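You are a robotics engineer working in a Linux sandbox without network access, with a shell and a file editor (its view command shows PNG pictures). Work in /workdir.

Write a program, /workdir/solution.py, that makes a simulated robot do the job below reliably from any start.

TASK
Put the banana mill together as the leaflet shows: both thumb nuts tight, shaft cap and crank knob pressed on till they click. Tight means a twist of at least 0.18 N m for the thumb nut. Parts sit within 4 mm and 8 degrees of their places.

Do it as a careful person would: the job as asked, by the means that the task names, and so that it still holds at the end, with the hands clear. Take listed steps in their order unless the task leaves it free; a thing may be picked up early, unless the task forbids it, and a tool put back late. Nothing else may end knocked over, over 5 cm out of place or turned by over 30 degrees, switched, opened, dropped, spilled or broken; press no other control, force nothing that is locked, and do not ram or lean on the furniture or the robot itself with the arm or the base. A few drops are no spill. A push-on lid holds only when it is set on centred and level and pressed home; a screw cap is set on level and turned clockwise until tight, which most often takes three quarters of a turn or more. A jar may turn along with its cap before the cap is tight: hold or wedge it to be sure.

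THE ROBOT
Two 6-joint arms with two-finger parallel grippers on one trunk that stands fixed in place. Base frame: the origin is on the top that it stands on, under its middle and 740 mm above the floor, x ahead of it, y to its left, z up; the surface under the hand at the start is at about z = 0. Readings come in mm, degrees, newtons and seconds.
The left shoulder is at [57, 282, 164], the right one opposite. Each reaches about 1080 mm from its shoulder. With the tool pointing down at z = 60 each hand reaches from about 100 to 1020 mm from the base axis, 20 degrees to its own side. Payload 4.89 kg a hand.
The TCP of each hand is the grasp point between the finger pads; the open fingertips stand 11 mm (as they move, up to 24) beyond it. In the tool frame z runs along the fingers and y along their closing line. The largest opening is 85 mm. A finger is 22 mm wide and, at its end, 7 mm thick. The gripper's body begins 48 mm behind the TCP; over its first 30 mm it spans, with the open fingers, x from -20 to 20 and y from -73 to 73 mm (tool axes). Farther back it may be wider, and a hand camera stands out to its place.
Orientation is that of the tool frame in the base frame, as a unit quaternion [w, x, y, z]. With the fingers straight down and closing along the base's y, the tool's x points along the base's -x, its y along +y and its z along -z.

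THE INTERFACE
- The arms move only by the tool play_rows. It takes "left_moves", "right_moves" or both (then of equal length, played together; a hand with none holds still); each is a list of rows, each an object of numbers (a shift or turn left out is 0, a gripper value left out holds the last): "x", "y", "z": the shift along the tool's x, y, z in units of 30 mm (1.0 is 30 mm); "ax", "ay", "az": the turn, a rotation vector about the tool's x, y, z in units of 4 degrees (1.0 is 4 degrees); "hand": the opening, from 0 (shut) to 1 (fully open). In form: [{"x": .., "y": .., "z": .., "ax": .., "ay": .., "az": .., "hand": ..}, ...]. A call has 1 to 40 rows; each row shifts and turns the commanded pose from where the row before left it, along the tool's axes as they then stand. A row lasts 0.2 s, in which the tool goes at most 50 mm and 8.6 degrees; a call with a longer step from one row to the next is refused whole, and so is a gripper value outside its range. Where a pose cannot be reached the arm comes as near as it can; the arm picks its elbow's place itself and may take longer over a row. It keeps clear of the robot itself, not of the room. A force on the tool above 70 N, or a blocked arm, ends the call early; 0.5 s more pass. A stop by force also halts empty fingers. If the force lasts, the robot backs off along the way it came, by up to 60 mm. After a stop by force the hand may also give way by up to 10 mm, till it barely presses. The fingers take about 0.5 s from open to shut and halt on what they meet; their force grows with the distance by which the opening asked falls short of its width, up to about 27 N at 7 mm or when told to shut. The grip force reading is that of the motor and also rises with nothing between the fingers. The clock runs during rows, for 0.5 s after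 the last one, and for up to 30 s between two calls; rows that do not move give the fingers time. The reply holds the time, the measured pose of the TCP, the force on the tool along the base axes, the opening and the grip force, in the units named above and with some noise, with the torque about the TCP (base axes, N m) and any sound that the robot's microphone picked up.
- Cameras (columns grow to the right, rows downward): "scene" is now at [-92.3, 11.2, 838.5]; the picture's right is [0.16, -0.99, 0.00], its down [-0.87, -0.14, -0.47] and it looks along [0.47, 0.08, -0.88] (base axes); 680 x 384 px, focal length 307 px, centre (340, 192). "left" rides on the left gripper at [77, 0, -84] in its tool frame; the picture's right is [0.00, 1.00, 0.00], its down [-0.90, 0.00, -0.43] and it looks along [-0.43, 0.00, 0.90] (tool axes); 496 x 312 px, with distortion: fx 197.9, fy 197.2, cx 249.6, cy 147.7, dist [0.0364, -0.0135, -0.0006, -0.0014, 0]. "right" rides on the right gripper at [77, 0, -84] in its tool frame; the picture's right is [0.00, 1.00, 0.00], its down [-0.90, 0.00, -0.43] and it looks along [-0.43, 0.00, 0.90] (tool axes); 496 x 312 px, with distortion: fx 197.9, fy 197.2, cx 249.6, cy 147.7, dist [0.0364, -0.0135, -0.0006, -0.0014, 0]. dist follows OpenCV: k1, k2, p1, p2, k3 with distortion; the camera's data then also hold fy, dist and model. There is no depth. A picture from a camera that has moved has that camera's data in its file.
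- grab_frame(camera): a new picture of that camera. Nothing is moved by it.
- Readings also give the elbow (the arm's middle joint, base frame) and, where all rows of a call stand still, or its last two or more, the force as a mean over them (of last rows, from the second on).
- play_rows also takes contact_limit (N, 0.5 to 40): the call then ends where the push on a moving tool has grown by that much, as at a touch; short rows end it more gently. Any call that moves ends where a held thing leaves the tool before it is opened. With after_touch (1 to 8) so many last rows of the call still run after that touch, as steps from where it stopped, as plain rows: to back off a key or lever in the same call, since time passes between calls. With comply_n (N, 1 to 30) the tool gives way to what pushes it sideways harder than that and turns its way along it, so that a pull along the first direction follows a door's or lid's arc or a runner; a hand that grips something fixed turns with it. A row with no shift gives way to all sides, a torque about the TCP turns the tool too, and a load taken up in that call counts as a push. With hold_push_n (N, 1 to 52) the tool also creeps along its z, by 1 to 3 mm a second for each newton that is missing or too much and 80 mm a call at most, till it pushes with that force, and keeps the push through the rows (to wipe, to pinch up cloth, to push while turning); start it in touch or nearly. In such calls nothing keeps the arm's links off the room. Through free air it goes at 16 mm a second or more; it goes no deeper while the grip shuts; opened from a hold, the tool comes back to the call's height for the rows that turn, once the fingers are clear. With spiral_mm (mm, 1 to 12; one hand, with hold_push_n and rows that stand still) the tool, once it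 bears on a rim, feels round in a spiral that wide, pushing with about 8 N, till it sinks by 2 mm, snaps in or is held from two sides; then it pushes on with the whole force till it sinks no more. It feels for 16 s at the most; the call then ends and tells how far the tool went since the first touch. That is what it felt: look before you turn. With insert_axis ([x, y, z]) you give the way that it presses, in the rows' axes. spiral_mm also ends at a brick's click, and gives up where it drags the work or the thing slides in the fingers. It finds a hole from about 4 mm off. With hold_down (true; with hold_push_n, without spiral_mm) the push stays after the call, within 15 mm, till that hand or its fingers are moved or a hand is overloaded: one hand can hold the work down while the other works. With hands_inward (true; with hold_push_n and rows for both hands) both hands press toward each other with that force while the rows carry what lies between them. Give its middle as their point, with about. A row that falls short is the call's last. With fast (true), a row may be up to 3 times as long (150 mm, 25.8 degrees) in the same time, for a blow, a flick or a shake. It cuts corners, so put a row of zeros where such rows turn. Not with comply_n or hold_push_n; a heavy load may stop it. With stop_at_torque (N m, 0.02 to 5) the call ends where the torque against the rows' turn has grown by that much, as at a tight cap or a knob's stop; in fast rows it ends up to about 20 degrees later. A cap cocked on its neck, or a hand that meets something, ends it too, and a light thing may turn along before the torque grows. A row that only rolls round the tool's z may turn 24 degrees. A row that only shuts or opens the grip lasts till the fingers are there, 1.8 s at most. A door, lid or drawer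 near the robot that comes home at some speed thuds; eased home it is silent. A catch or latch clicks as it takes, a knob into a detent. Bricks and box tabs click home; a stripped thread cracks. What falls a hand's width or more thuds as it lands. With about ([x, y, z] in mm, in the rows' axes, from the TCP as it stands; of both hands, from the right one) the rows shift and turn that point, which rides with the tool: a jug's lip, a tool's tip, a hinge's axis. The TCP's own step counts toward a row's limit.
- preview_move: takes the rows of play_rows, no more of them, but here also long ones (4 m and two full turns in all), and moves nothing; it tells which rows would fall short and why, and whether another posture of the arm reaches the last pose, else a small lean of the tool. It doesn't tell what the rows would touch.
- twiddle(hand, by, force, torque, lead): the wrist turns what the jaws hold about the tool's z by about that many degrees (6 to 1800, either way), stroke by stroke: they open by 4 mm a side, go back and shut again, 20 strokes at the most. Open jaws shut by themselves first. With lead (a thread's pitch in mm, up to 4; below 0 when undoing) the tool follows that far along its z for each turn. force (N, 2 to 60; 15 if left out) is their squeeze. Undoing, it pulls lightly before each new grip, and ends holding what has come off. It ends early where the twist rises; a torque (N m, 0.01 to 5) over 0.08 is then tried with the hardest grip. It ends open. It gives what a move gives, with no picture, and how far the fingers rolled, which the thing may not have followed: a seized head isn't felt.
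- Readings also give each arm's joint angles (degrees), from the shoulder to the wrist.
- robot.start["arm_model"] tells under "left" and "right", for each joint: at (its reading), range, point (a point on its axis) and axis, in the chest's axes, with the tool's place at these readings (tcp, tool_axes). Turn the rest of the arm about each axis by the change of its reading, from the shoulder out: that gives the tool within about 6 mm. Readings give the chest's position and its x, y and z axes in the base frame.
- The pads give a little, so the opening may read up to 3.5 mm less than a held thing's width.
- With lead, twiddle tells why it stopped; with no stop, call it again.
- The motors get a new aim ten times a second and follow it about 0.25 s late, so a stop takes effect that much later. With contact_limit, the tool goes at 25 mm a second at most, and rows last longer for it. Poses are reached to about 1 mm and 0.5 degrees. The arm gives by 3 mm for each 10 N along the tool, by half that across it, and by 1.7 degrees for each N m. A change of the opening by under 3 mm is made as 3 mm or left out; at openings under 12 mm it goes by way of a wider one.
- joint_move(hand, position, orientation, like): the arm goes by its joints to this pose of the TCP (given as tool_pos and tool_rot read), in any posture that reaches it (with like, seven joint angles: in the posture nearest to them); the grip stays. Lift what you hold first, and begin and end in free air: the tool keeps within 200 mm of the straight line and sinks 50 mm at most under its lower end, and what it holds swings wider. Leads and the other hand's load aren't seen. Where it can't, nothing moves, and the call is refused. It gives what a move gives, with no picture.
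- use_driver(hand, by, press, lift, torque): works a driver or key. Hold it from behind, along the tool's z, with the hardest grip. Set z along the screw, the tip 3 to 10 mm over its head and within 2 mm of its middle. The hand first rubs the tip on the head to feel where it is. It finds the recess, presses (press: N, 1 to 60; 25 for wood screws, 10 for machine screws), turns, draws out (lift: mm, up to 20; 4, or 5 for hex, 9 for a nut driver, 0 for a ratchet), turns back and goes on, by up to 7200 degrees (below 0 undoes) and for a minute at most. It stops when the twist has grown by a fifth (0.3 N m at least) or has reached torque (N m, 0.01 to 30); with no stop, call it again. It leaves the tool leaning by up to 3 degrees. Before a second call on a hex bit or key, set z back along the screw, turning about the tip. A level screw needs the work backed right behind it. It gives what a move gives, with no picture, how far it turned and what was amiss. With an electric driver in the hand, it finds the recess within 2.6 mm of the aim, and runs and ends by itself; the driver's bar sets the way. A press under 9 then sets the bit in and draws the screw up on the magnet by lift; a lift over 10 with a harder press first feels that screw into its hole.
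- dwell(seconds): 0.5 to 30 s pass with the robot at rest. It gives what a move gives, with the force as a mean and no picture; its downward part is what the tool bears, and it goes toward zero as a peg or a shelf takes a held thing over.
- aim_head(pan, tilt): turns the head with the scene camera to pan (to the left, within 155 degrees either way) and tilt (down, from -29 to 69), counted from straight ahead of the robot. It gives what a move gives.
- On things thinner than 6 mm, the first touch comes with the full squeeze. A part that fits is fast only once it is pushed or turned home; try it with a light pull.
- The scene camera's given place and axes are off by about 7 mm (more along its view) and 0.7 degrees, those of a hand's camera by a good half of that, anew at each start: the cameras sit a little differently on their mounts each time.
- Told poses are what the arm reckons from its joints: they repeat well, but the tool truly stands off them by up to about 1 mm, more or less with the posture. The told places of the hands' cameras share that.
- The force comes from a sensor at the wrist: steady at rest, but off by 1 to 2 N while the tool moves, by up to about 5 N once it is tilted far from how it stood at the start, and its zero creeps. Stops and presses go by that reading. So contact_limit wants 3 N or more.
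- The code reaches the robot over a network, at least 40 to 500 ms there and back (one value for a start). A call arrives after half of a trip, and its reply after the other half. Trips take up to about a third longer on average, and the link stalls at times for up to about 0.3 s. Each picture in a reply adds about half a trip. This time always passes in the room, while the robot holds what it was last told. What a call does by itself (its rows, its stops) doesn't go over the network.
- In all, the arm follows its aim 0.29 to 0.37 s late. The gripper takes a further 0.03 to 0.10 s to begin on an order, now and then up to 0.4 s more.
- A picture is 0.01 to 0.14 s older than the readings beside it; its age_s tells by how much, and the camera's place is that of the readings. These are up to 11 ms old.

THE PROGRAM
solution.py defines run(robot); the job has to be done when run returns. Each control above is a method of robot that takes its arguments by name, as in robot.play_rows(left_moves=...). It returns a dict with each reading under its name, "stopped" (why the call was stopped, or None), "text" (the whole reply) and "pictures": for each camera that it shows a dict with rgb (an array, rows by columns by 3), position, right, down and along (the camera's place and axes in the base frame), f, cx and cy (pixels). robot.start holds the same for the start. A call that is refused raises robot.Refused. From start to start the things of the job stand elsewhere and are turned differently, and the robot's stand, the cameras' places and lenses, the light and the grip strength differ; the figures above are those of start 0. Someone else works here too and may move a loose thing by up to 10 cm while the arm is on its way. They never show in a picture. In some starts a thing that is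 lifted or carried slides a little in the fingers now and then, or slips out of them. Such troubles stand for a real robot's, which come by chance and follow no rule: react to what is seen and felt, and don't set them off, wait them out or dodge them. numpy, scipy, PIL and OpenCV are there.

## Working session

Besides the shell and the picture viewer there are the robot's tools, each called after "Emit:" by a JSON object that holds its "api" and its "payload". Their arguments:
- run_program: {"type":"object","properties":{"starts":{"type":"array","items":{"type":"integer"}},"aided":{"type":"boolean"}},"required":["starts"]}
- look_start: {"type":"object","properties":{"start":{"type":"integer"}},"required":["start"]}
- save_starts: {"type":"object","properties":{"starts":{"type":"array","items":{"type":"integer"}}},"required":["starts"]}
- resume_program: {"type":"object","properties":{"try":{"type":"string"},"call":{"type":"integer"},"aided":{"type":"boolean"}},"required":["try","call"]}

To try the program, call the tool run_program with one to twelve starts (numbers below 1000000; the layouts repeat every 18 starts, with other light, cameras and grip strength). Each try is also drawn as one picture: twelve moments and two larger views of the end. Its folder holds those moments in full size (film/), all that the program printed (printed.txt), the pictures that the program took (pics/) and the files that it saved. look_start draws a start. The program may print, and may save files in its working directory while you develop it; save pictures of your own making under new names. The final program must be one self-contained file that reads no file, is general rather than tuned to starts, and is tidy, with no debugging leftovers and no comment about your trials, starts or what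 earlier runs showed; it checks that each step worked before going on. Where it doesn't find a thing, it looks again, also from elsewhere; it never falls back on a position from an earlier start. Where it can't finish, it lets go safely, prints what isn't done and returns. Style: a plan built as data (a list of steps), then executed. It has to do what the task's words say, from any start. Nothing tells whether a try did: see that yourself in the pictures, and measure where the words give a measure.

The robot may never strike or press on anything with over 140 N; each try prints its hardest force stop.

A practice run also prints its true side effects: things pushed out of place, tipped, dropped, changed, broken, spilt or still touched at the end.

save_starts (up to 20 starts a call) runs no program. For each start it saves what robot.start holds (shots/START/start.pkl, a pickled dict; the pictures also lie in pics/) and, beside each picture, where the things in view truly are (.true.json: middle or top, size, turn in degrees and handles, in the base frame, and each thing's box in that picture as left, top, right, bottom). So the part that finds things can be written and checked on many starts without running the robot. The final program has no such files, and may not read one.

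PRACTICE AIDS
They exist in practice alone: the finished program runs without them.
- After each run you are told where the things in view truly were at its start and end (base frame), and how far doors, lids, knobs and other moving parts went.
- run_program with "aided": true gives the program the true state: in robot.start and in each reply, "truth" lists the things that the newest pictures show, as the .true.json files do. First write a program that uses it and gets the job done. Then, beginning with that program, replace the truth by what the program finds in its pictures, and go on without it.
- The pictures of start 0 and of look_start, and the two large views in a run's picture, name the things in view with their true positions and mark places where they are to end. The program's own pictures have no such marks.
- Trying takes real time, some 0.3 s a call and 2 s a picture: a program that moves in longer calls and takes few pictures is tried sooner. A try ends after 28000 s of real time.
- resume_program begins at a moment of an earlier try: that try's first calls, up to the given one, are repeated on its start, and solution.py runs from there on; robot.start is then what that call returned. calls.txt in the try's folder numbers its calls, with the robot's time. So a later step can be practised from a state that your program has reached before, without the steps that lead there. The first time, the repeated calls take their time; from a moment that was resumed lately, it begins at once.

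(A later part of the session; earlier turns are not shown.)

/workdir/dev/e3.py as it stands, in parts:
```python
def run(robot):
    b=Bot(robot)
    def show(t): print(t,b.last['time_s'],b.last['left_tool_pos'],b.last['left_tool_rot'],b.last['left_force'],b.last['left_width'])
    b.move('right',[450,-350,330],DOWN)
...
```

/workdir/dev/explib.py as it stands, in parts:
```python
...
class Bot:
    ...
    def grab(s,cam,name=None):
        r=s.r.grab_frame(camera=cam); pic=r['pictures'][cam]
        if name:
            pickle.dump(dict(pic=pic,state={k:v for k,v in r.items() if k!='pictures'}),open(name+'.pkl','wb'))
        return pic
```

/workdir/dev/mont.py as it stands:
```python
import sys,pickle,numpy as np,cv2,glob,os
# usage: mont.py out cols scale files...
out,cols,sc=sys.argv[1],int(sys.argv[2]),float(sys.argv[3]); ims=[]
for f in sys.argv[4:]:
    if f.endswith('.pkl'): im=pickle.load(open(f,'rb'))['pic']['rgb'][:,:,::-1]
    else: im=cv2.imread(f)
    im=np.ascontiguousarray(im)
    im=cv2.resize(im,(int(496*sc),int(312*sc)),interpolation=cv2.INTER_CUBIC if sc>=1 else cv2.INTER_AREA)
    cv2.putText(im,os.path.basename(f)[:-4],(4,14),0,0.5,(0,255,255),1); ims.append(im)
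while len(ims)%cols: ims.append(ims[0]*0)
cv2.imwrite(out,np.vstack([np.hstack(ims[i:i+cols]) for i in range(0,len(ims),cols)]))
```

View /workdir/pics/m.png

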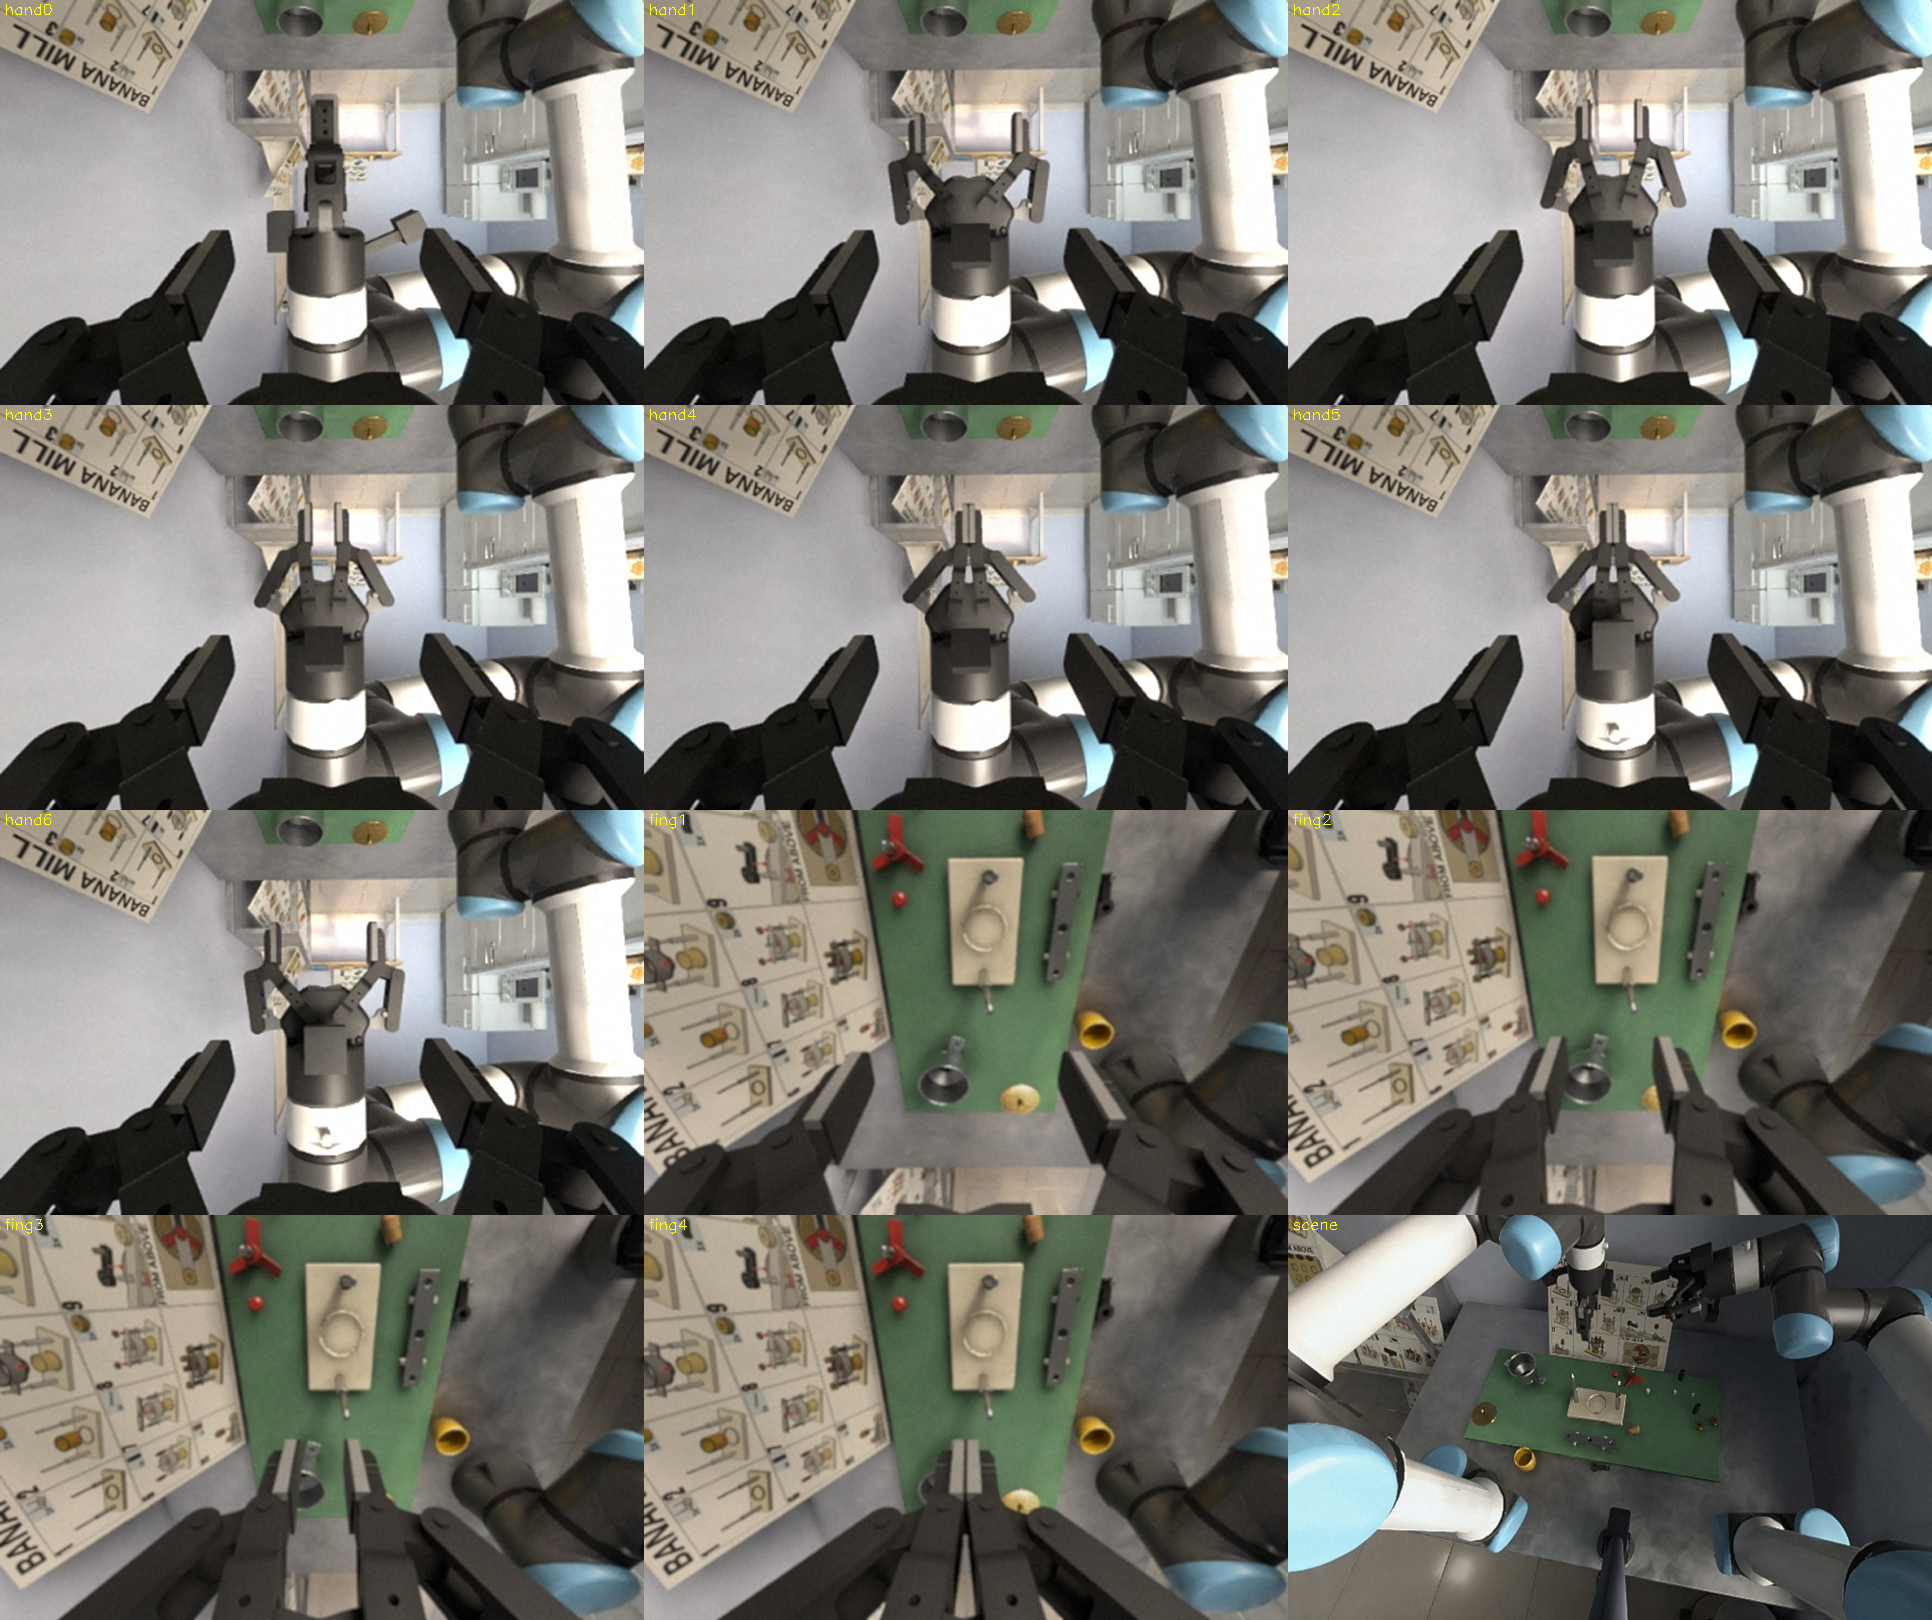

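```bash
mkdir -p /workdir/dev/src && cd /workdir/dev/src && cat > 10_geometry.py <<'EOF'
import itertools
from dataclasses import dataclass, field

import cv2
import numpy as np
from scipy import ndimage
from scipy.spatial import cKDTree
from scipy.spatial.transform import Rotation

# ---------------------------------------------------------------------------
# Geometry. Lengths are in mm, angles in degrees, poses are 4 x 4 matrices.
# ---------------------------------------------------------------------------

X, Y, Z = np.eye(3)


def unit(v):
    v = np.asarray(v, float)
    return v / np.maximum(np.linalg.norm(v, axis=-1, keepdims=True), 1e-12)


def pose(rotation=None, position=(0, 0, 0)):
    T = np.eye(4)
    if rotation is not None:
        T[:3, :3] = rotation
    T[:3, 3] = position
    return T


def shift(x=0.0, y=0.0, z=0.0):
    return pose(None, (x, y, z))


def spin(vector):
    """The pose that turns by a rotation vector."""
    return pose(cv2.Rodrigues(np.radians(np.asarray(vector, float)))[0])


def turn(axis, angle):
    return spin(unit(axis) * angle)


def spin_of(T):
    """The rotation vector of a pose."""
    return np.degrees(Rotation.from_matrix(T[:3, :3]).as_rotvec())


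def inverse(T):
    return pose(T[:3, :3].T, -T[:3, :3].T @ T[:3, 3])


def apply(T, points):
    return np.asarray(points, float) @ T[:3, :3].T + T[:3, 3]


def moved(T, offset):
    """The pose T shifted along the base axes."""
    return shift(*offset) @ T


def turned(T, vector, about):
    """The pose T turned by a rotation vector (base axes) about a point."""
    return shift(*about) @ spin(vector) @ shift(*-np.asarray(about, float)) @ T


def between(A, B, share):
    """The pose that lies this share of the way from A to B."""
    T = A @ spin(spin_of(inverse(A) @ B) * share)
    T[:3, 3] = A[:3, 3] + share * (B[:3, 3] - A[:3, 3])
    return T


def gap(A, B):
    """The distance and the angle between two poses."""
    return np.linalg.norm(A[:3, 3] - B[:3, 3]), np.linalg.norm(spin_of(inverse(A) @ B))


def angle_between(a, b):
    return np.degrees(np.arccos(np.clip(unit(a) @ unit(b), -1, 1)))


def swing(a, b):
    """The shortest rotation vector that takes direction a to direction b."""
    return unit(np.cross(a, b) + 1e-9 * np.cross(a, (0.6, 0.7, 0.4))) * angle_between(a, b)


def heading(v):
    return np.degrees(np.arctan2(v[1], v[0]))


def wrap(angle, period=360.0):
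    return (angle + period / 2) % period - period / 2


def circle(radius, count, phase=0.0):
    a = np.radians(phase) + np.arange(count) * 2 * np.pi / count
    return radius * np.stack([np.cos(a), np.sin(a)], 1)
EOF
cat > 20_shape.py <<'EOF'


# ---------------------------------------------------------------------------
# Shapes: solids as triangles, with points along their edges and on their faces.
# ---------------------------------------------------------------------------

class Shape:
    """A solid that is put together from turned pieces and prisms."""

    def __init__(self, spacing=1.5):
        self.spacing = spacing
        self.triangles = np.zeros((0, 3, 3))
        self.paints = np.zeros(0, 'U8')
        self.edges = np.zeros((0, 4, 3))    # point, direction and the normals of both faces
        self.sharp = np.zeros(0, bool)

    def _add_edges(self, rows, sharp, at):
        rows = np.array(rows, float).reshape(-1, 4, 3) @ at[:3, :3].T
        rows[:, 0] += at[:3, 3]
        self.edges = np.concatenate([self.edges, rows])
        self.sharp = np.concatenate([self.sharp, np.full(len(rows), sharp)])

    def _add_faces(self, triangles, paint, at):
        triangles = apply(at, np.array(triangles, float).reshape(-1, 3, 3))
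        area = np.linalg.norm(np.cross(triangles[:, 1] - triangles[:, 0], triangles[:, 2] - triangles[:, 0]), axis=1)
        self.triangles = np.concatenate([self.triangles, triangles[area > 1e-6]])
        self.paints = np.concatenate([self.paints, np.full((area > 1e-6).sum(), paint)])

    def _along(self, a, b):
        count = max(1, round(np.linalg.norm(b - a) / self.spacing))
        return [a + (b - a) * (i + 0.5) / count for i in range(count)]

    def _ring(self, r, z, normal_a, normal_b, at):
        rows = [[(r * c, r * s, z), (-s, c, 0)] + [(n[0] * c, n[0] * s, n[1]) for n in (normal_a, normal_b)]
                for c, s in circle(1, max(12, round(2 * np.pi * r / self.spacing)))]
        self._add_edges(rows, True, at)

    def lathe(self, profile, paint, at=np.eye(4)):
        """Add a turned piece; its closed profile of (radius, height) runs up the outside."""
        profile = np.array(profile, float)
        steps = np.roll(profile, -1, 0) - profile
        normals = unit(steps[:, ::-1] * (1, -1))
        coarse = circle(1, 28 if profile[:, 0].max() > 20 else 16)
        fine, before, after = circle(1, 60), circle(1, 60, -3), circle(1, 60, 3)
        for i, (a, step, n) in enumerate(zip(profile, steps, normals)):
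            b = a + step
            if a[0] == 0 and b[0] == 0:
                continue
            low, high = (np.column_stack([r * coarse, np.full(len(coarse), z)]) for r, z in (a, b))
            low2, high2 = np.roll(low, -1, 0), np.roll(high, -1, 0)
            self._add_faces(np.stack([low, low2, high2, low, high2, high], 1), paint, at)
            if a[0] > 0:
                count = len(self.sharp)
                self._ring(a[0], a[1], normals[i - 1], n, at)
                self.sharp[count:] = normals[i - 1] @ n < 0.8
            if n[0] > 0.2:
                rows = [[(*(r * f), z), (*(step[0] * f), step[1]), (*(n[0] * p), n[1]), (*(n[0] * q), n[1])]
                        for r, z in self._along(a, b) for f, p, q in zip(fine, before, after)]
                self._add_edges(rows, False, at)
        return self

    def prism(self, outline, bottom, top, paint, at=np.eye(4)):
        """Add a prism over a convex, anticlockwise outline."""
        low, high = (np.column_stack([outline, np.full(len(outline), z)]) for z in (bottom, top))
        normals = unit(np.cross(np.roll(low, -1, 0) - low, Z))
        rows, faces = [], []
        for i in range(len(low)):
            j = (i + 1) % len(low)
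            rows += [[p, low[j] - low[i], normals[i], -Z] for p in self._along(low[i], low[j])]
            rows += [[p, low[j] - low[i], normals[i], Z] for p in self._along(high[i], high[j])]
            rows += [[p, Z, normals[i], normals[j]] for p in self._along(low[j], high[j])]
            faces += [[low[i], low[j], high[j]], [low[i], high[j], high[i]],
                      [low[0], low[j], low[i]], [high[0], high[i], high[j]]]
        self._add_edges(rows, True, at)
        self._add_faces(faces, paint, at)
        return self

    def box(self, xs, ys, zs, paint, at=np.eye(4)):
        return self.prism([(xs[0], ys[0]), (xs[1], ys[0]), (xs[1], ys[1]), (xs[0], ys[1])], *zs, paint, at)

    def hole(self, radius, bottom, top, at):
        """Mark both mouths of a hole through a plate."""
        self._ring(radius, top, (0, 1), (0, 1), at)
        self._ring(radius, bottom, (0, -1), (0, -1), at)
        return self

    def finish(self):
        """Scatter points evenly over the faces."""
        a, b, c = self.triangles.transpose(1, 0, 2)
        cross = np.cross(b - a, c - a)
        area = np.linalg.norm(cross, axis=1) / 2
        count = int(np.clip(area.sum() / 5, 500, 1600))
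        face = np.searchsorted(np.cumsum(area), (np.arange(count) + 0.5) * area.sum() / count)
        u, v = (np.arange(count)[:, None] * (0.7548777, 0.5698403) % 1).T
        u, v = np.where(u + v > 1, 1 - u, u)[:, None], np.where(u + v > 1, 1 - v, v)[:, None]
        self.skin = a[face] + u * (b - a)[face] + v * (c - a)[face]
        self.skin_normals, self.skin_paints = unit(cross[face]), self.paints[face]
        self.corners = np.unique(self.triangles.reshape(-1, 3).round(2), axis=0)
        self.middle = (self.corners.min(0) + self.corners.max(0)) / 2
        self.radius = np.linalg.norm(self.corners - self.middle, axis=1).max()
        self.cloud = np.concatenate([self.corners[::2], self.skin[::2]])
        return self


def hidden(eye, points, triangles):
    """Which points lie behind one of the triangles, seen from the eye."""
    a, b, c = (triangles - eye).transpose(1, 0, 2)
    normal = np.cross(b - a, c - a)
    depth = np.einsum('ij,ij->i', normal, a)
    front = depth < 0
    a, b, c, normal, depth = (m[front].astype(np.float32) for m in (a, b, c, normal, depth))
    rays = (points - eye).astype(np.float32)
    hit = rays @ normal.T < depth
    for p, q in ((a, b), (b, c), (c, a)):
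        hit &= rays @ np.cross(p, q).T <= 0
    return hit.any(1)
EOF
cat > ../parts0.py <<'EOF'
def make(D={}):
    g=lambda k,v: D.get(k,v)
    S={}
    h=g('plate_h',12); px=g('post_x',68)
    s=Shape(2.5).box((-g('pl',90),g('pl',90)),(-g('pw',50),g('pw',50)),(0,h),'cream')
    s.lathe([(g('ring_i',30),h),(g('ring_o',33),h),(g('ring_o',33),h+g('ring_h',5)),(g('ring_i',30),h+g('ring_h',5))],'cream')
    for x in (-px,px):
        s.lathe([(0,h),(g('r1',8),h),(g('r1',8),g('z1',85)),(g('r2',5),g('z1',85)),(g('r2',5),g('z2',152)),(g('r3',3),154),(0,154)],'steel',shift(x))
    S['base']=s.finish()
    return S
EOF
cat > ../viz.py <<'EOF'
import sys,pickle,glob,os
exec(open('/workdir/dev/src/10_geometry.py').read()); exec(open('/workdir/dev/src/20_shape.py').read())
def crop(f,x0,y0,x1,y1,sc,grid=True,gam=1):
    im=pickle.load(open(f,'rb'))['pic']['rgb'][y0:y1,x0:x1,::-1]
    im=(255*(im/255.)**gam).astype(np.uint8)
    return cv2.resize(np.ascontiguousarray(im),None,fx=sc,fy=sc,interpolation=cv2.INTER_CUBIC)
EOF
cd /workdir/runs/005_start0; python3 ../../dev/mont.py ../../pics/m.png 4 1 cal*.pkl
```

```text
(no output)
```

View /workdir/pics/m.png

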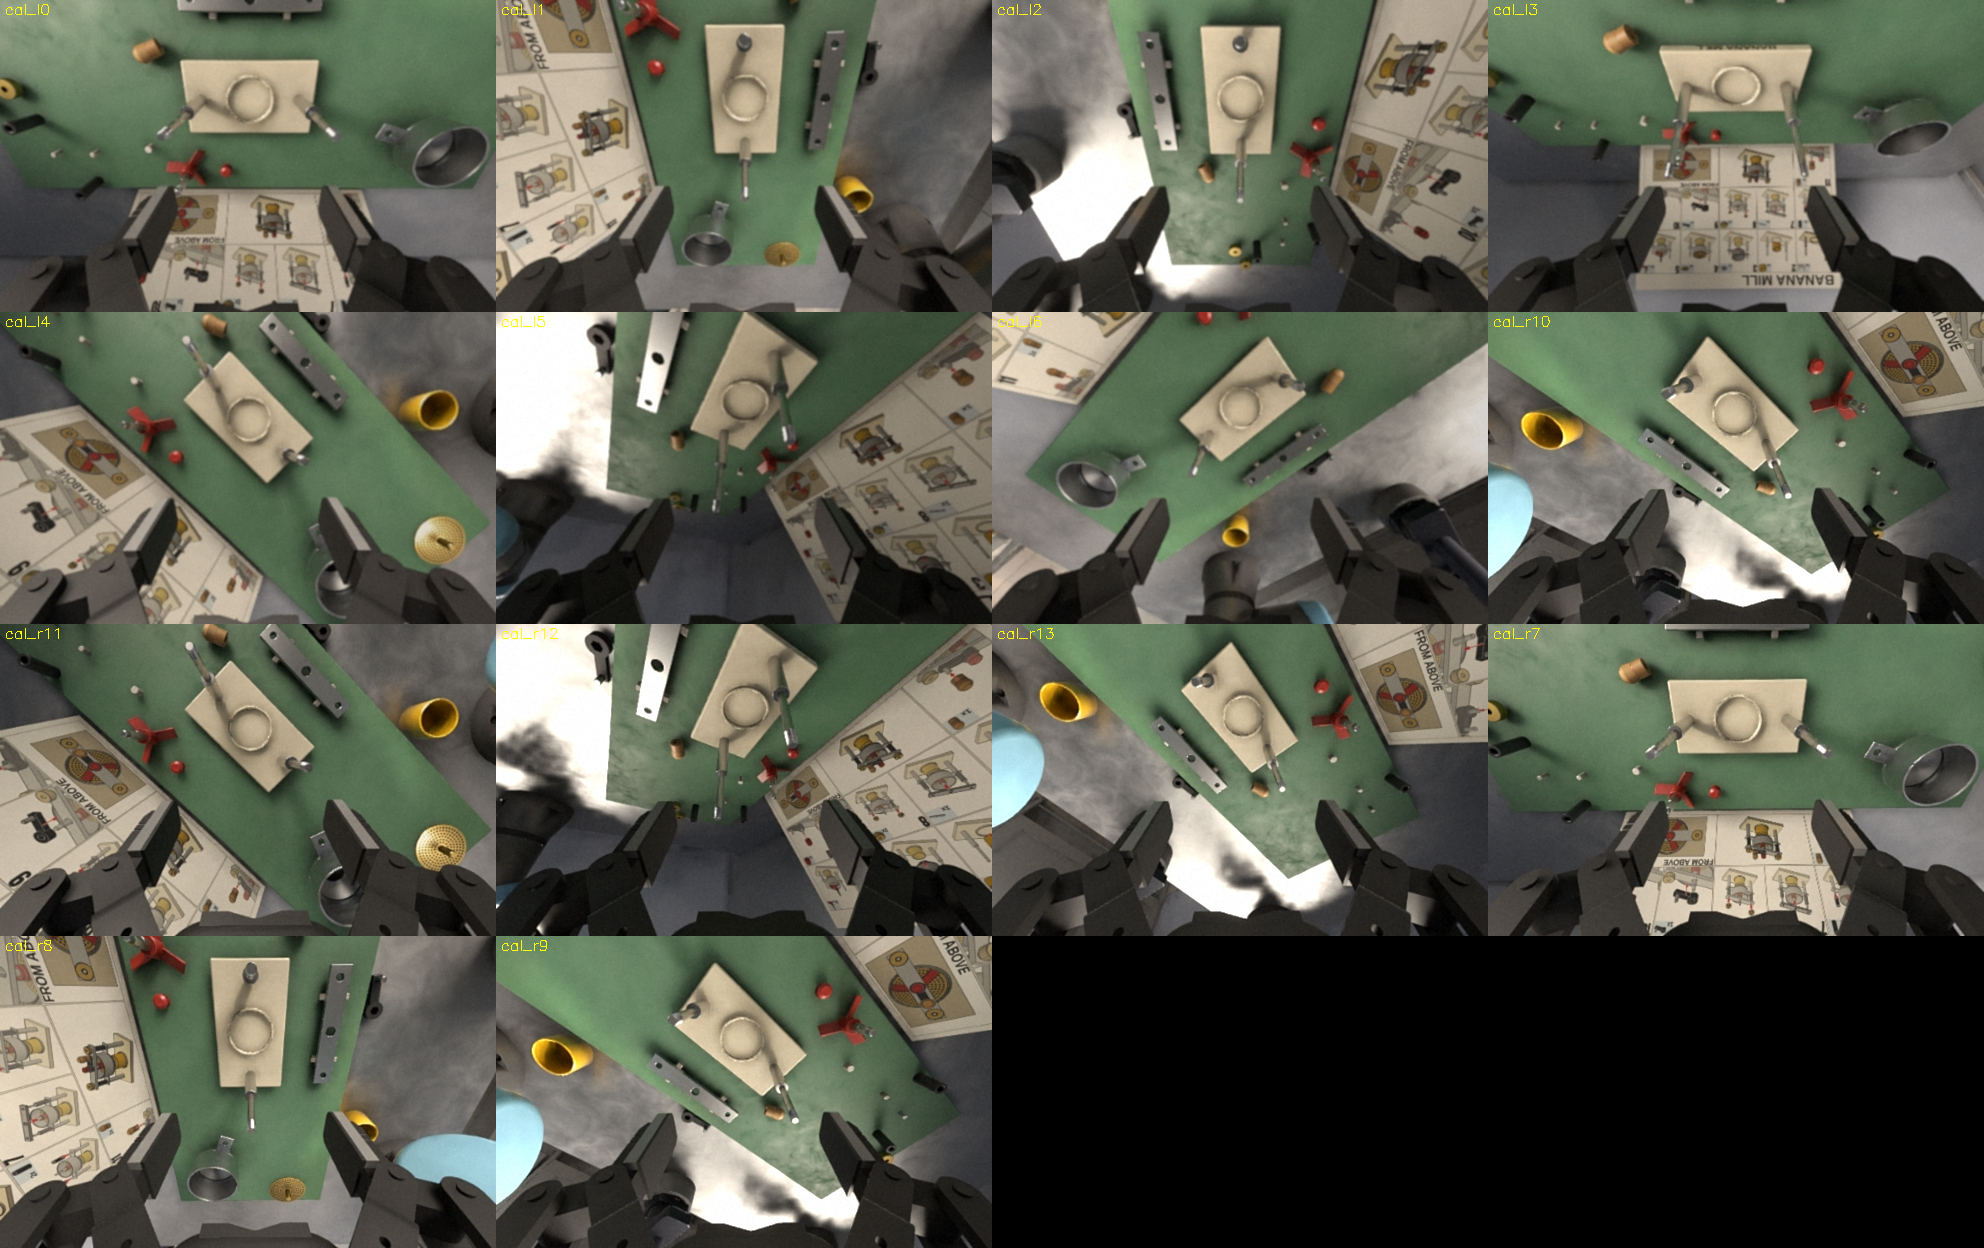

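```bash
cd /workdir/dev && cat > vis0.py <<'EOF'
exec(open('/workdir/dev/viz.py').read())
np.set_printoptions(precision=2,suppress=True,linewidth=160)
class View:
    def __init__(s,pic,err=None):
        s.rgb=pic['rgb']; s.image=s.rgb.astype(np.float32)
        u,_,vt=np.linalg.svd(np.column_stack([pic['right'],pic['down'],pic['along']]))
        s.told=pose(u@vt,pic['position']); s.err=np.eye(4) if err is None else err
        s.focal=np.array([pic['f'],pic.get('fy',pic['f'])]); s.centre=np.array([pic['cx'],pic['cy']])-0.5
        s.dist=np.array(pic.get('dist',np.zeros(5)),float)
    @property
    def T(s): return s.told@s.err
    def project(s,P):
        q=apply(inverse(s.T),P); z=np.maximum(q[...,2],1); x=q[...,0]/z; y=q[...,1]/z
        r2=np.minimum(x*x+y*y,3); k1,k2,p1,p2,k3=s.dist; k=1+r2*(k1+r2*(k2+r2*k3))
        return np.stack([x*k+2*p1*x*y+p2*(r2+2*x*x),y*k+p1*(r2+2*y*y)+2*p2*x*y],-1)*s.focal+s.centre
    def ray(s,uv):
        p=cv2.undistortPoints(((np.asarray(uv,float).reshape(-1,1,2)-s.centre)/s.focal),np.eye(3),s.dist)[:,0]
        return unit(np.column_stack([p,np.ones(len(p))])@s.T[:3,:3].T)
def load(f,errs=None):
    d=pickle.load(open(f,'rb')); v=View(d['pic']); st=d['state']
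    v.cam=min(('left','right'),key=lambda h:np.linalg.norm(np.array(st[h+'_tool_pos'])-v.told[:3,3]))
    if errs: v.err=errs[v.cam]
    v.state=st; v.name=os.path.basename(f)[:-4]
    v.tools={h:pose(Rotation.from_quat(np.roll(st[h+'_tool_rot'],-1)).as_matrix(),st[h+'_tool_pos']) for h in ('left','right')}
    return v
def visible(shape,T,v):
    eye=apply(inverse(T),v.T[:3,3]); e=shape.edges; d=eye-e[:,0]
    a=np.einsum('ij,ij->i',d,e[:,2])>0; b=np.einsum('ij,ij->i',d,e[:,3])>0
    idx=np.flatnonzero((a!=b)|(shape.sharp&a&b))
    p=e[idx,0]+0.5*unit(e[idx,2]+e[idx,3])+0.5*unit(d[idx])
    idx=idx[~hidden(eye,p,shape.triangles)]
    return idx,(a!=b)[idx]
def match(shape,T,v,reach):
    idx,out=visible(shape,T,v); P=apply(T,shape.edges[idx,0]); uv=v.project(P)
    t=v.project(P+unit(shape.edges[idx,1])@T[:3,:3].T*0.1)-uv; n=unit(t[:,::-1]*(1,-1))
    ok=(uv>3).all(1)&(uv<np.array(v.rgb.shape[1::-1])-4).all(1)
    idx,P,uv,n=idx[ok],P[ok],uv[ok],n[ok]
    st=np.arange(-reach-1.5,reach+1.51,0.5); g=(uv[:,None]+st[None,:,None]*n[:,None]).astype(np.float32)
    pr=cv2.remap(v.image,g[...,0],g[...,1],cv2.INTER_CUBIC,borderMode=cv2.BORDER_REPLICATE)
    gr=np.linalg.norm(pr[:,2:]-pr[:,:-2],axis=2); m=gr[:,1:-1]; s=st[2:-2]
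    pk=(m>=gr[:,:-2])&(m>gr[:,2:])&(m>8)
    sc=np.where(pk,np.sqrt(m)*np.exp(-0.5*(s/reach)**2*2),0); k=sc.argmax(1); i=np.arange(len(k))
    l,c,r=gr[i,k],gr[i,k+1],gr[i,k+2]; off=s[k]+0.5*0.5*(l-r)/np.minimum(l-2*c+r,-1e-6)
    good=sc[i,k]>0
    return idx[good],P[good],uv[good],n[good],off[good],c[good]
def overlay(v,items,sc=4,margin=12,box=None,gam=1):
    pts=[]
    for shape,T in items:
        idx,_=visible(shape,T,v); pts.append(v.project(apply(T,shape.edges[idx,0])))
    pts=np.concatenate(pts)
    if box is None:
        c=(pts.min(0)+pts.max(0))/2; h=(pts.max(0)-pts.min(0)).max()/2+margin
    else: c,h=np.array(box[:2]),box[2]
    size=sc if sc>50 else int(2*h*sc); k=size/(2*h)
    M=np.array([[k,0,size/2-k*c[0]],[0,k,size/2-k*c[1]]])
    im=cv2.warpAffine((255*(v.rgb[:,:,::-1]/255.)**gam).astype(np.uint8),M,(size,size),flags=cv2.INTER_CUBIC)
    for p in pts@M[:,:2].T+M[:,2]:
        if np.abs(p).max()<5000: cv2.circle(im,(int(p[0]*16),int(p[1]*16)),16,(255,0,255),-1,cv2.LINE_AA,4)
    cv2.putText(im,getattr(v,'name',''),(4,14),0,0.5,(0,255,255),1)
    return im
def sheet(ims,cols,out='/workdir/pics/m.png'):
    ims=list(ims)
    while len(ims)%cols: ims.append(ims[0]*0)
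    cv2.imwrite(out,np.vstack([np.hstack(ims[i:i+cols]) for i in range(0,len(ims),cols)]))
def step6(d): return shift(*d[:3])@spin(d[3:])
EOF
cat > calib0.py <<'EOF'
exec(open('/workdir/dev/vis0.py').read())
from scipy.optimize import least_squares
errs={'left':np.zeros(6),'right':np.zeros(6)}
V=[load(f) for f in sorted(glob.glob('/workdir/runs/005_start0/cal*.pkl'))]
def plate(h,a,b): 
    s=Shape(2.5).box((-90,90),(-50,50),(0,12),'cream').finish(); return s
s=plate(12,90,50); T0=shift(375,120,16)@turn(Z,-90)
x=np.zeros(12+3+2+2)
def setp(x):
    for v in V:
        i=0 if v.cam=='left' else 1; v.err=step6(x[6*i:6*i+6])
for reach in (10,6,4,2.5,2,2):
    setp(x); Ms=[]
    def pts(x,idx):
        p=s.edges[idx,0]*np.array([1+x[13]/90,1+x[14]/50,1+x[12]/12]); return p
    s2=Shape(2.5); s2.__dict__.update(s.__dict__); s2.edges=s.edges.copy(); s2.edges[:,0]=pts(x,np.arange(len(s.edges))); s2.triangles=s.triangles*np.array([1+x[13]/90,1+x[14]/50,1+x[12]/12])
    for v in V:
        idx,P,uv,n,off,c=match(s2,T0,v,reach); o=np.isin(idx,visible(s2,T0,v)[0][visible(s2,T0,v)[1]])
        Ms.append((idx[o],(uv+n*off[:,None])[o],n[o]))
    def res(x):
        setp(x); return np.concatenate([np.einsum('ij,ij->i',v.project(apply(T0,pts(x,i)))-t,n) for v,(i,t,n) in zip(V,Ms)]+[x[15:]])
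    r=least_squares(res,x,loss='cauchy',f_scale=0.4); x=r.x
    print(reach,x[:6],x[6:12],x[12:15],np.median(abs(r.fun)))
setp(x)
for v,(i,t,n) in zip(V,Ms):
    r=np.einsum('ij,ij->i',v.project(apply(T0,pts(x,i)))-t,n); w=abs(r)<1
    print(v.name,len(r),np.median(abs(r)).round(2),np.linalg.lstsq(n[w],r[w],rcond=None)[0])
pickle.dump({'left':step6(x[:6]),'right':step6(x[6:12])},open('err0.pkl','wb'))
exec(open('parts0.py').read())
S=make({'plate_h':12+x[12]})
E=pickle.load(open('err0.pkl','rb'))
W=[V[3],V[5],V[8],V[11]]+[load('/workdir/runs/004_start0/%s.pkl'%n,E) for n in ('pad1','bridge0')]
sheet([overlay(v,[(S['base'],T0)],640) for v in W],3)
EOF
python3 calib0.py
```

```text
Traceback (most recent call last):
  File "/workdir/dev/calib0.py", line 4, in <module>
    V=[load(f) for f in sorted(glob.glob('/workdir/runs/005_start0/cal*.pkl'))]
       ~~~~^^^
  File "<string>", line 21, in load
  File "<string>", line 21, in <lambda>
KeyError: 'left_tool_pos'
```

View /workdir/pics/m.png

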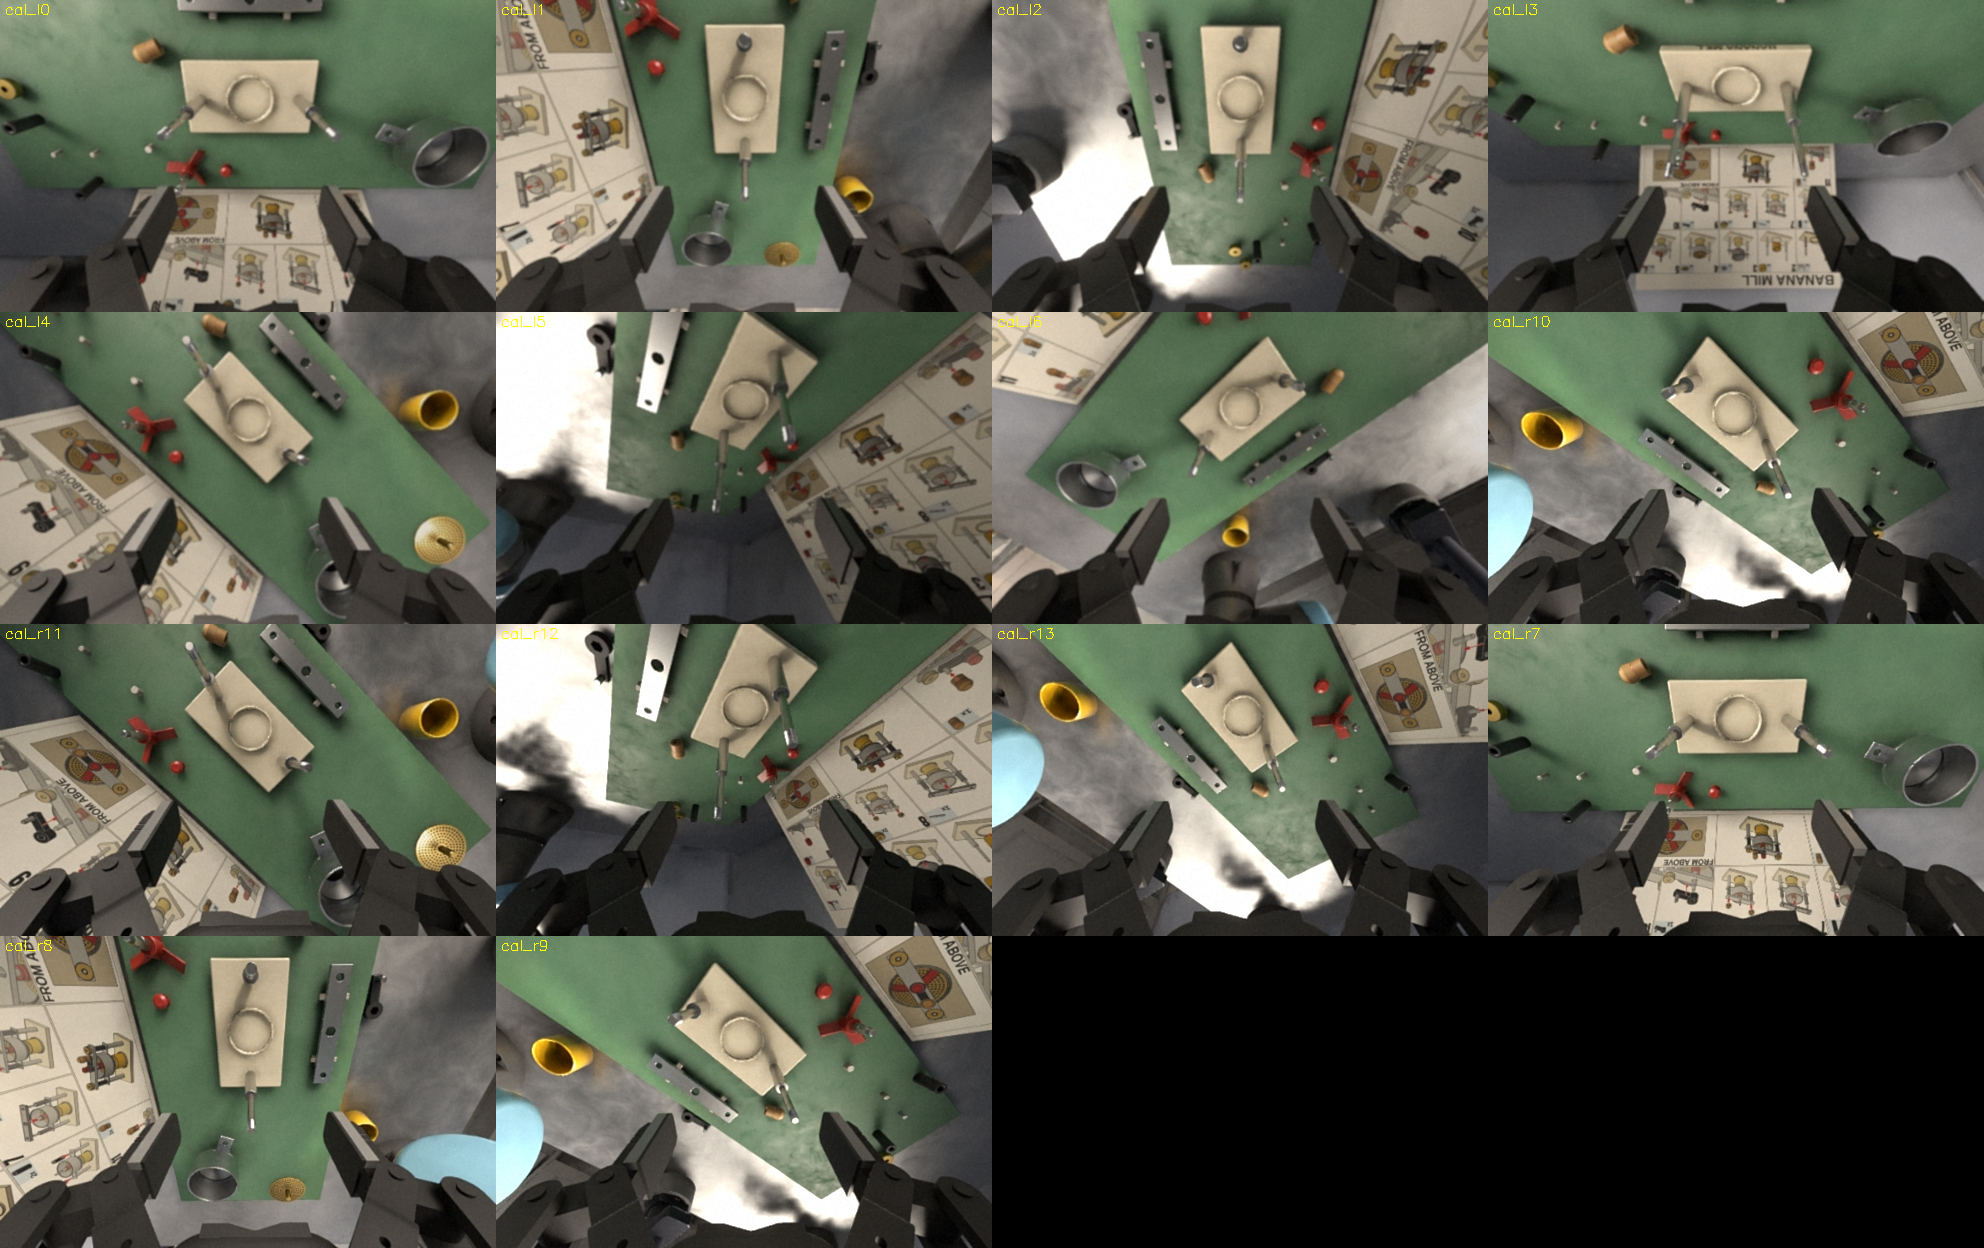

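```bash
cd /workdir/dev && python3 - <<'EOF'
import re
s=open('vis0.py').read()
a=s.index('def load('); b=s.index('def visible(')
s=s[:a]+'''def load(f,errs=None):
    d=pickle.load(open(f,'rb')); v=View(d['pic']); st=d['state']
    if 'cam' in d: v.cam=d['cam']
    else:
        import json
        for j in glob.glob(os.path.dirname(f)+'/pics/*.json'):
            if np.allclose(json.load(open(j)).get('position',0),d['pic']['position']): v.cam=j.split('_')[-1][:-5]
    if errs: v.err=errs[v.cam]
    v.state=st; v.name=os.path.basename(f)[:-4]
    if 'left_tool_pos' in st: v.tools={h:pose(Rotation.from_quat(np.roll(st[h+'_tool_rot'],-1)).as_matrix(),st[h+'_tool_pos']) for h in ('left','right')}
    return v
'''+s[b:]
open('vis0.py','w').write(s)
s=open('explib.py').read()
s=s.replace("dict(pic=pic,state={k:v for k,v in r.items() if k!='pictures'})","dict(pic=pic,cam=cam,state={k:v for k,v in {**s.last,**r}.items() if k!='pictures'})")
open('explib.py','w').write(s)
EOF
python3 calib0.py; python3 - <<'EOF'
exec(open('/workdir/dev/vis0.py').read())
for s in range(5):
    st=pickle.load(open(f'/workdir/shots/{s}/start.pkl','rb'))
    for h in ('left','right'):
        T=pose(Rotation.from_quat(np.roll(st[h+'_tool_rot'],-1)).as_matrix(),st[h+'_tool_pos'])
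        M=inverse(T)@View(st['pictures'][h]).told; p=st['pictures'][h]
        print(s,h,M[:3,3],spin_of(M),p['f'],p['fy'],p['cx'],p['cy'],p['dist'],p['rgb'].shape)
EOF
```

```text
10 [  1.89   1.59 -17.6   -0.37  -0.21   0.11] [  0.81   9.1  -17.86  -0.05  -0.32   0.24] [0.77 6.46 3.46] 0.293618228610469
6 [  2.17   0.76 -16.34  -0.46  -0.26   0.12] [  0.13   9.27 -16.17   0.04  -0.21   0.29] [0.93 5.99 3.19] 0.29139269299513226
4 [  2.16   0.63 -15.75  -0.46  -0.27   0.12] [ -0.1    9.27 -15.5    0.07  -0.17   0.3 ] [0.99 5.78 3.07] 0.28514750675254247
2.5 [  2.27   0.48 -15.33  -0.47  -0.28   0.11] [ -0.11   9.04 -15.1    0.04  -0.17   0.3 ] [1.03 5.63 2.99] 0.2775086925243888
2 [  2.16   0.46 -15.28  -0.47  -0.26   0.12] [ -0.12   9.01 -15.08   0.04  -0.17   0.3 ] [1.04 5.61 2.98] 0.2790607786649796
2 [  2.19   0.45 -15.28  -0.47  -0.27   0.12] [ -0.12   8.95 -15.07   0.03  -0.17   0.3 ] [1.04 5.61 2.98] 0.2774256527682985
cal_l0 231 0.28 [0.29 0.19]
cal_l1 218 0.38 [-0.37  0.31]
cal_l2 218 0.4 [ 0.26 -0.81]
cal_l3 224 0.4 [ 0.51 -0.21]
cal_l4 223 0.22 [0.11 0.32]
cal_l5 220 0.33 [-0.03 -0.37]
cal_l6 223 0.23 [-0.23 -0.07]
cal_r10 219 0.21 [ 0.17 -0.06]
cal_r11 223 0.32 [-0.05 -0.37]
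cal_r12 216 0.41 [-0.39  0.4 ]
cal_r13 224 0.29 [0.07 0.37]
cal_r7 232 0.28 [-0.31  0.22]
cal_r8 218 0.11 [-0.05 -0.1 ]
cal_r9 232 0.29 [ 0.27 -0.16]
0 left [ 76.6   0.2 -84.8] [-19.89 -19.97  88.39] 197.9 197.2 249.6 147.7 [ 0.04 -0.01 -0.   -0.    0.  ] (312, 496, 3)
0 right [ 76.5   0.7 -83.9] [-19.95 -19.96  88.38] 197.9 197.2 249.6 147.7 [ 0.04 -0.01 -0.   -0.    0.  ] (312, 496, 3)
1 left [ 76.5   0.4 -85.5] [-19.97 -20.06  88.29] 197.9 197.2 249.6 147.7 [ 0.04 -0.01 -0.   -0.    0.  ] (312, 496, 3)
1 right [ 76.5    0.95 -84.  ] [-19.94 -20.02  88.29] 197.9 197.2 249.6 147.7 [ 0.04 -0.01 -0.   -0.    0.  ] (312, 496, 3)
2 left [ 76.6    0.03 -85.3 ] [-20.05 -20.03  88.36] 197.9 197.2 249.6 147.7 [ 0.04 -0.01 -0.   -0.    0.  ] (312, 496, 3)
2 right [ 75.53  -0.2  -84.45] [-19.95 -19.96  88.29] 197.9 197.2 249.6 147.7 [ 0.04 -0.01 -0.   -0.    0.  ] (312, 496, 3)
3 left [ 77.   -0.2 -85. ] [-19.97 -19.99  88.47] 197.9 197.2 249.6 147.7 [ 0.04 -0.01 -0.   -0.    0.  ] (312, 496, 3)
3 right [ 76.1  -0.6 -84.3] [-19.99 -20.01  88.47] 197.9 197.2 249.6 147.7 [ 0.04 -0.01 -0.   -0.    0.  ] (312, 496, 3)
4 left [ 76.8   0.1 -85.3] [-20.05 -19.99  88.37] 197.9 197.2 249.6 147.7 [ 0.04 -0.01 -0.   -0.    0.  ] (312, 496, 3)
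4 right [ 77.6   0.7 -84.1] [-20.06 -19.99  88.42] 197.9 197.2 249.6 147.7 [ 0.04 -0.01 -0.   -0.    0.  ] (312, 496, 3)
```

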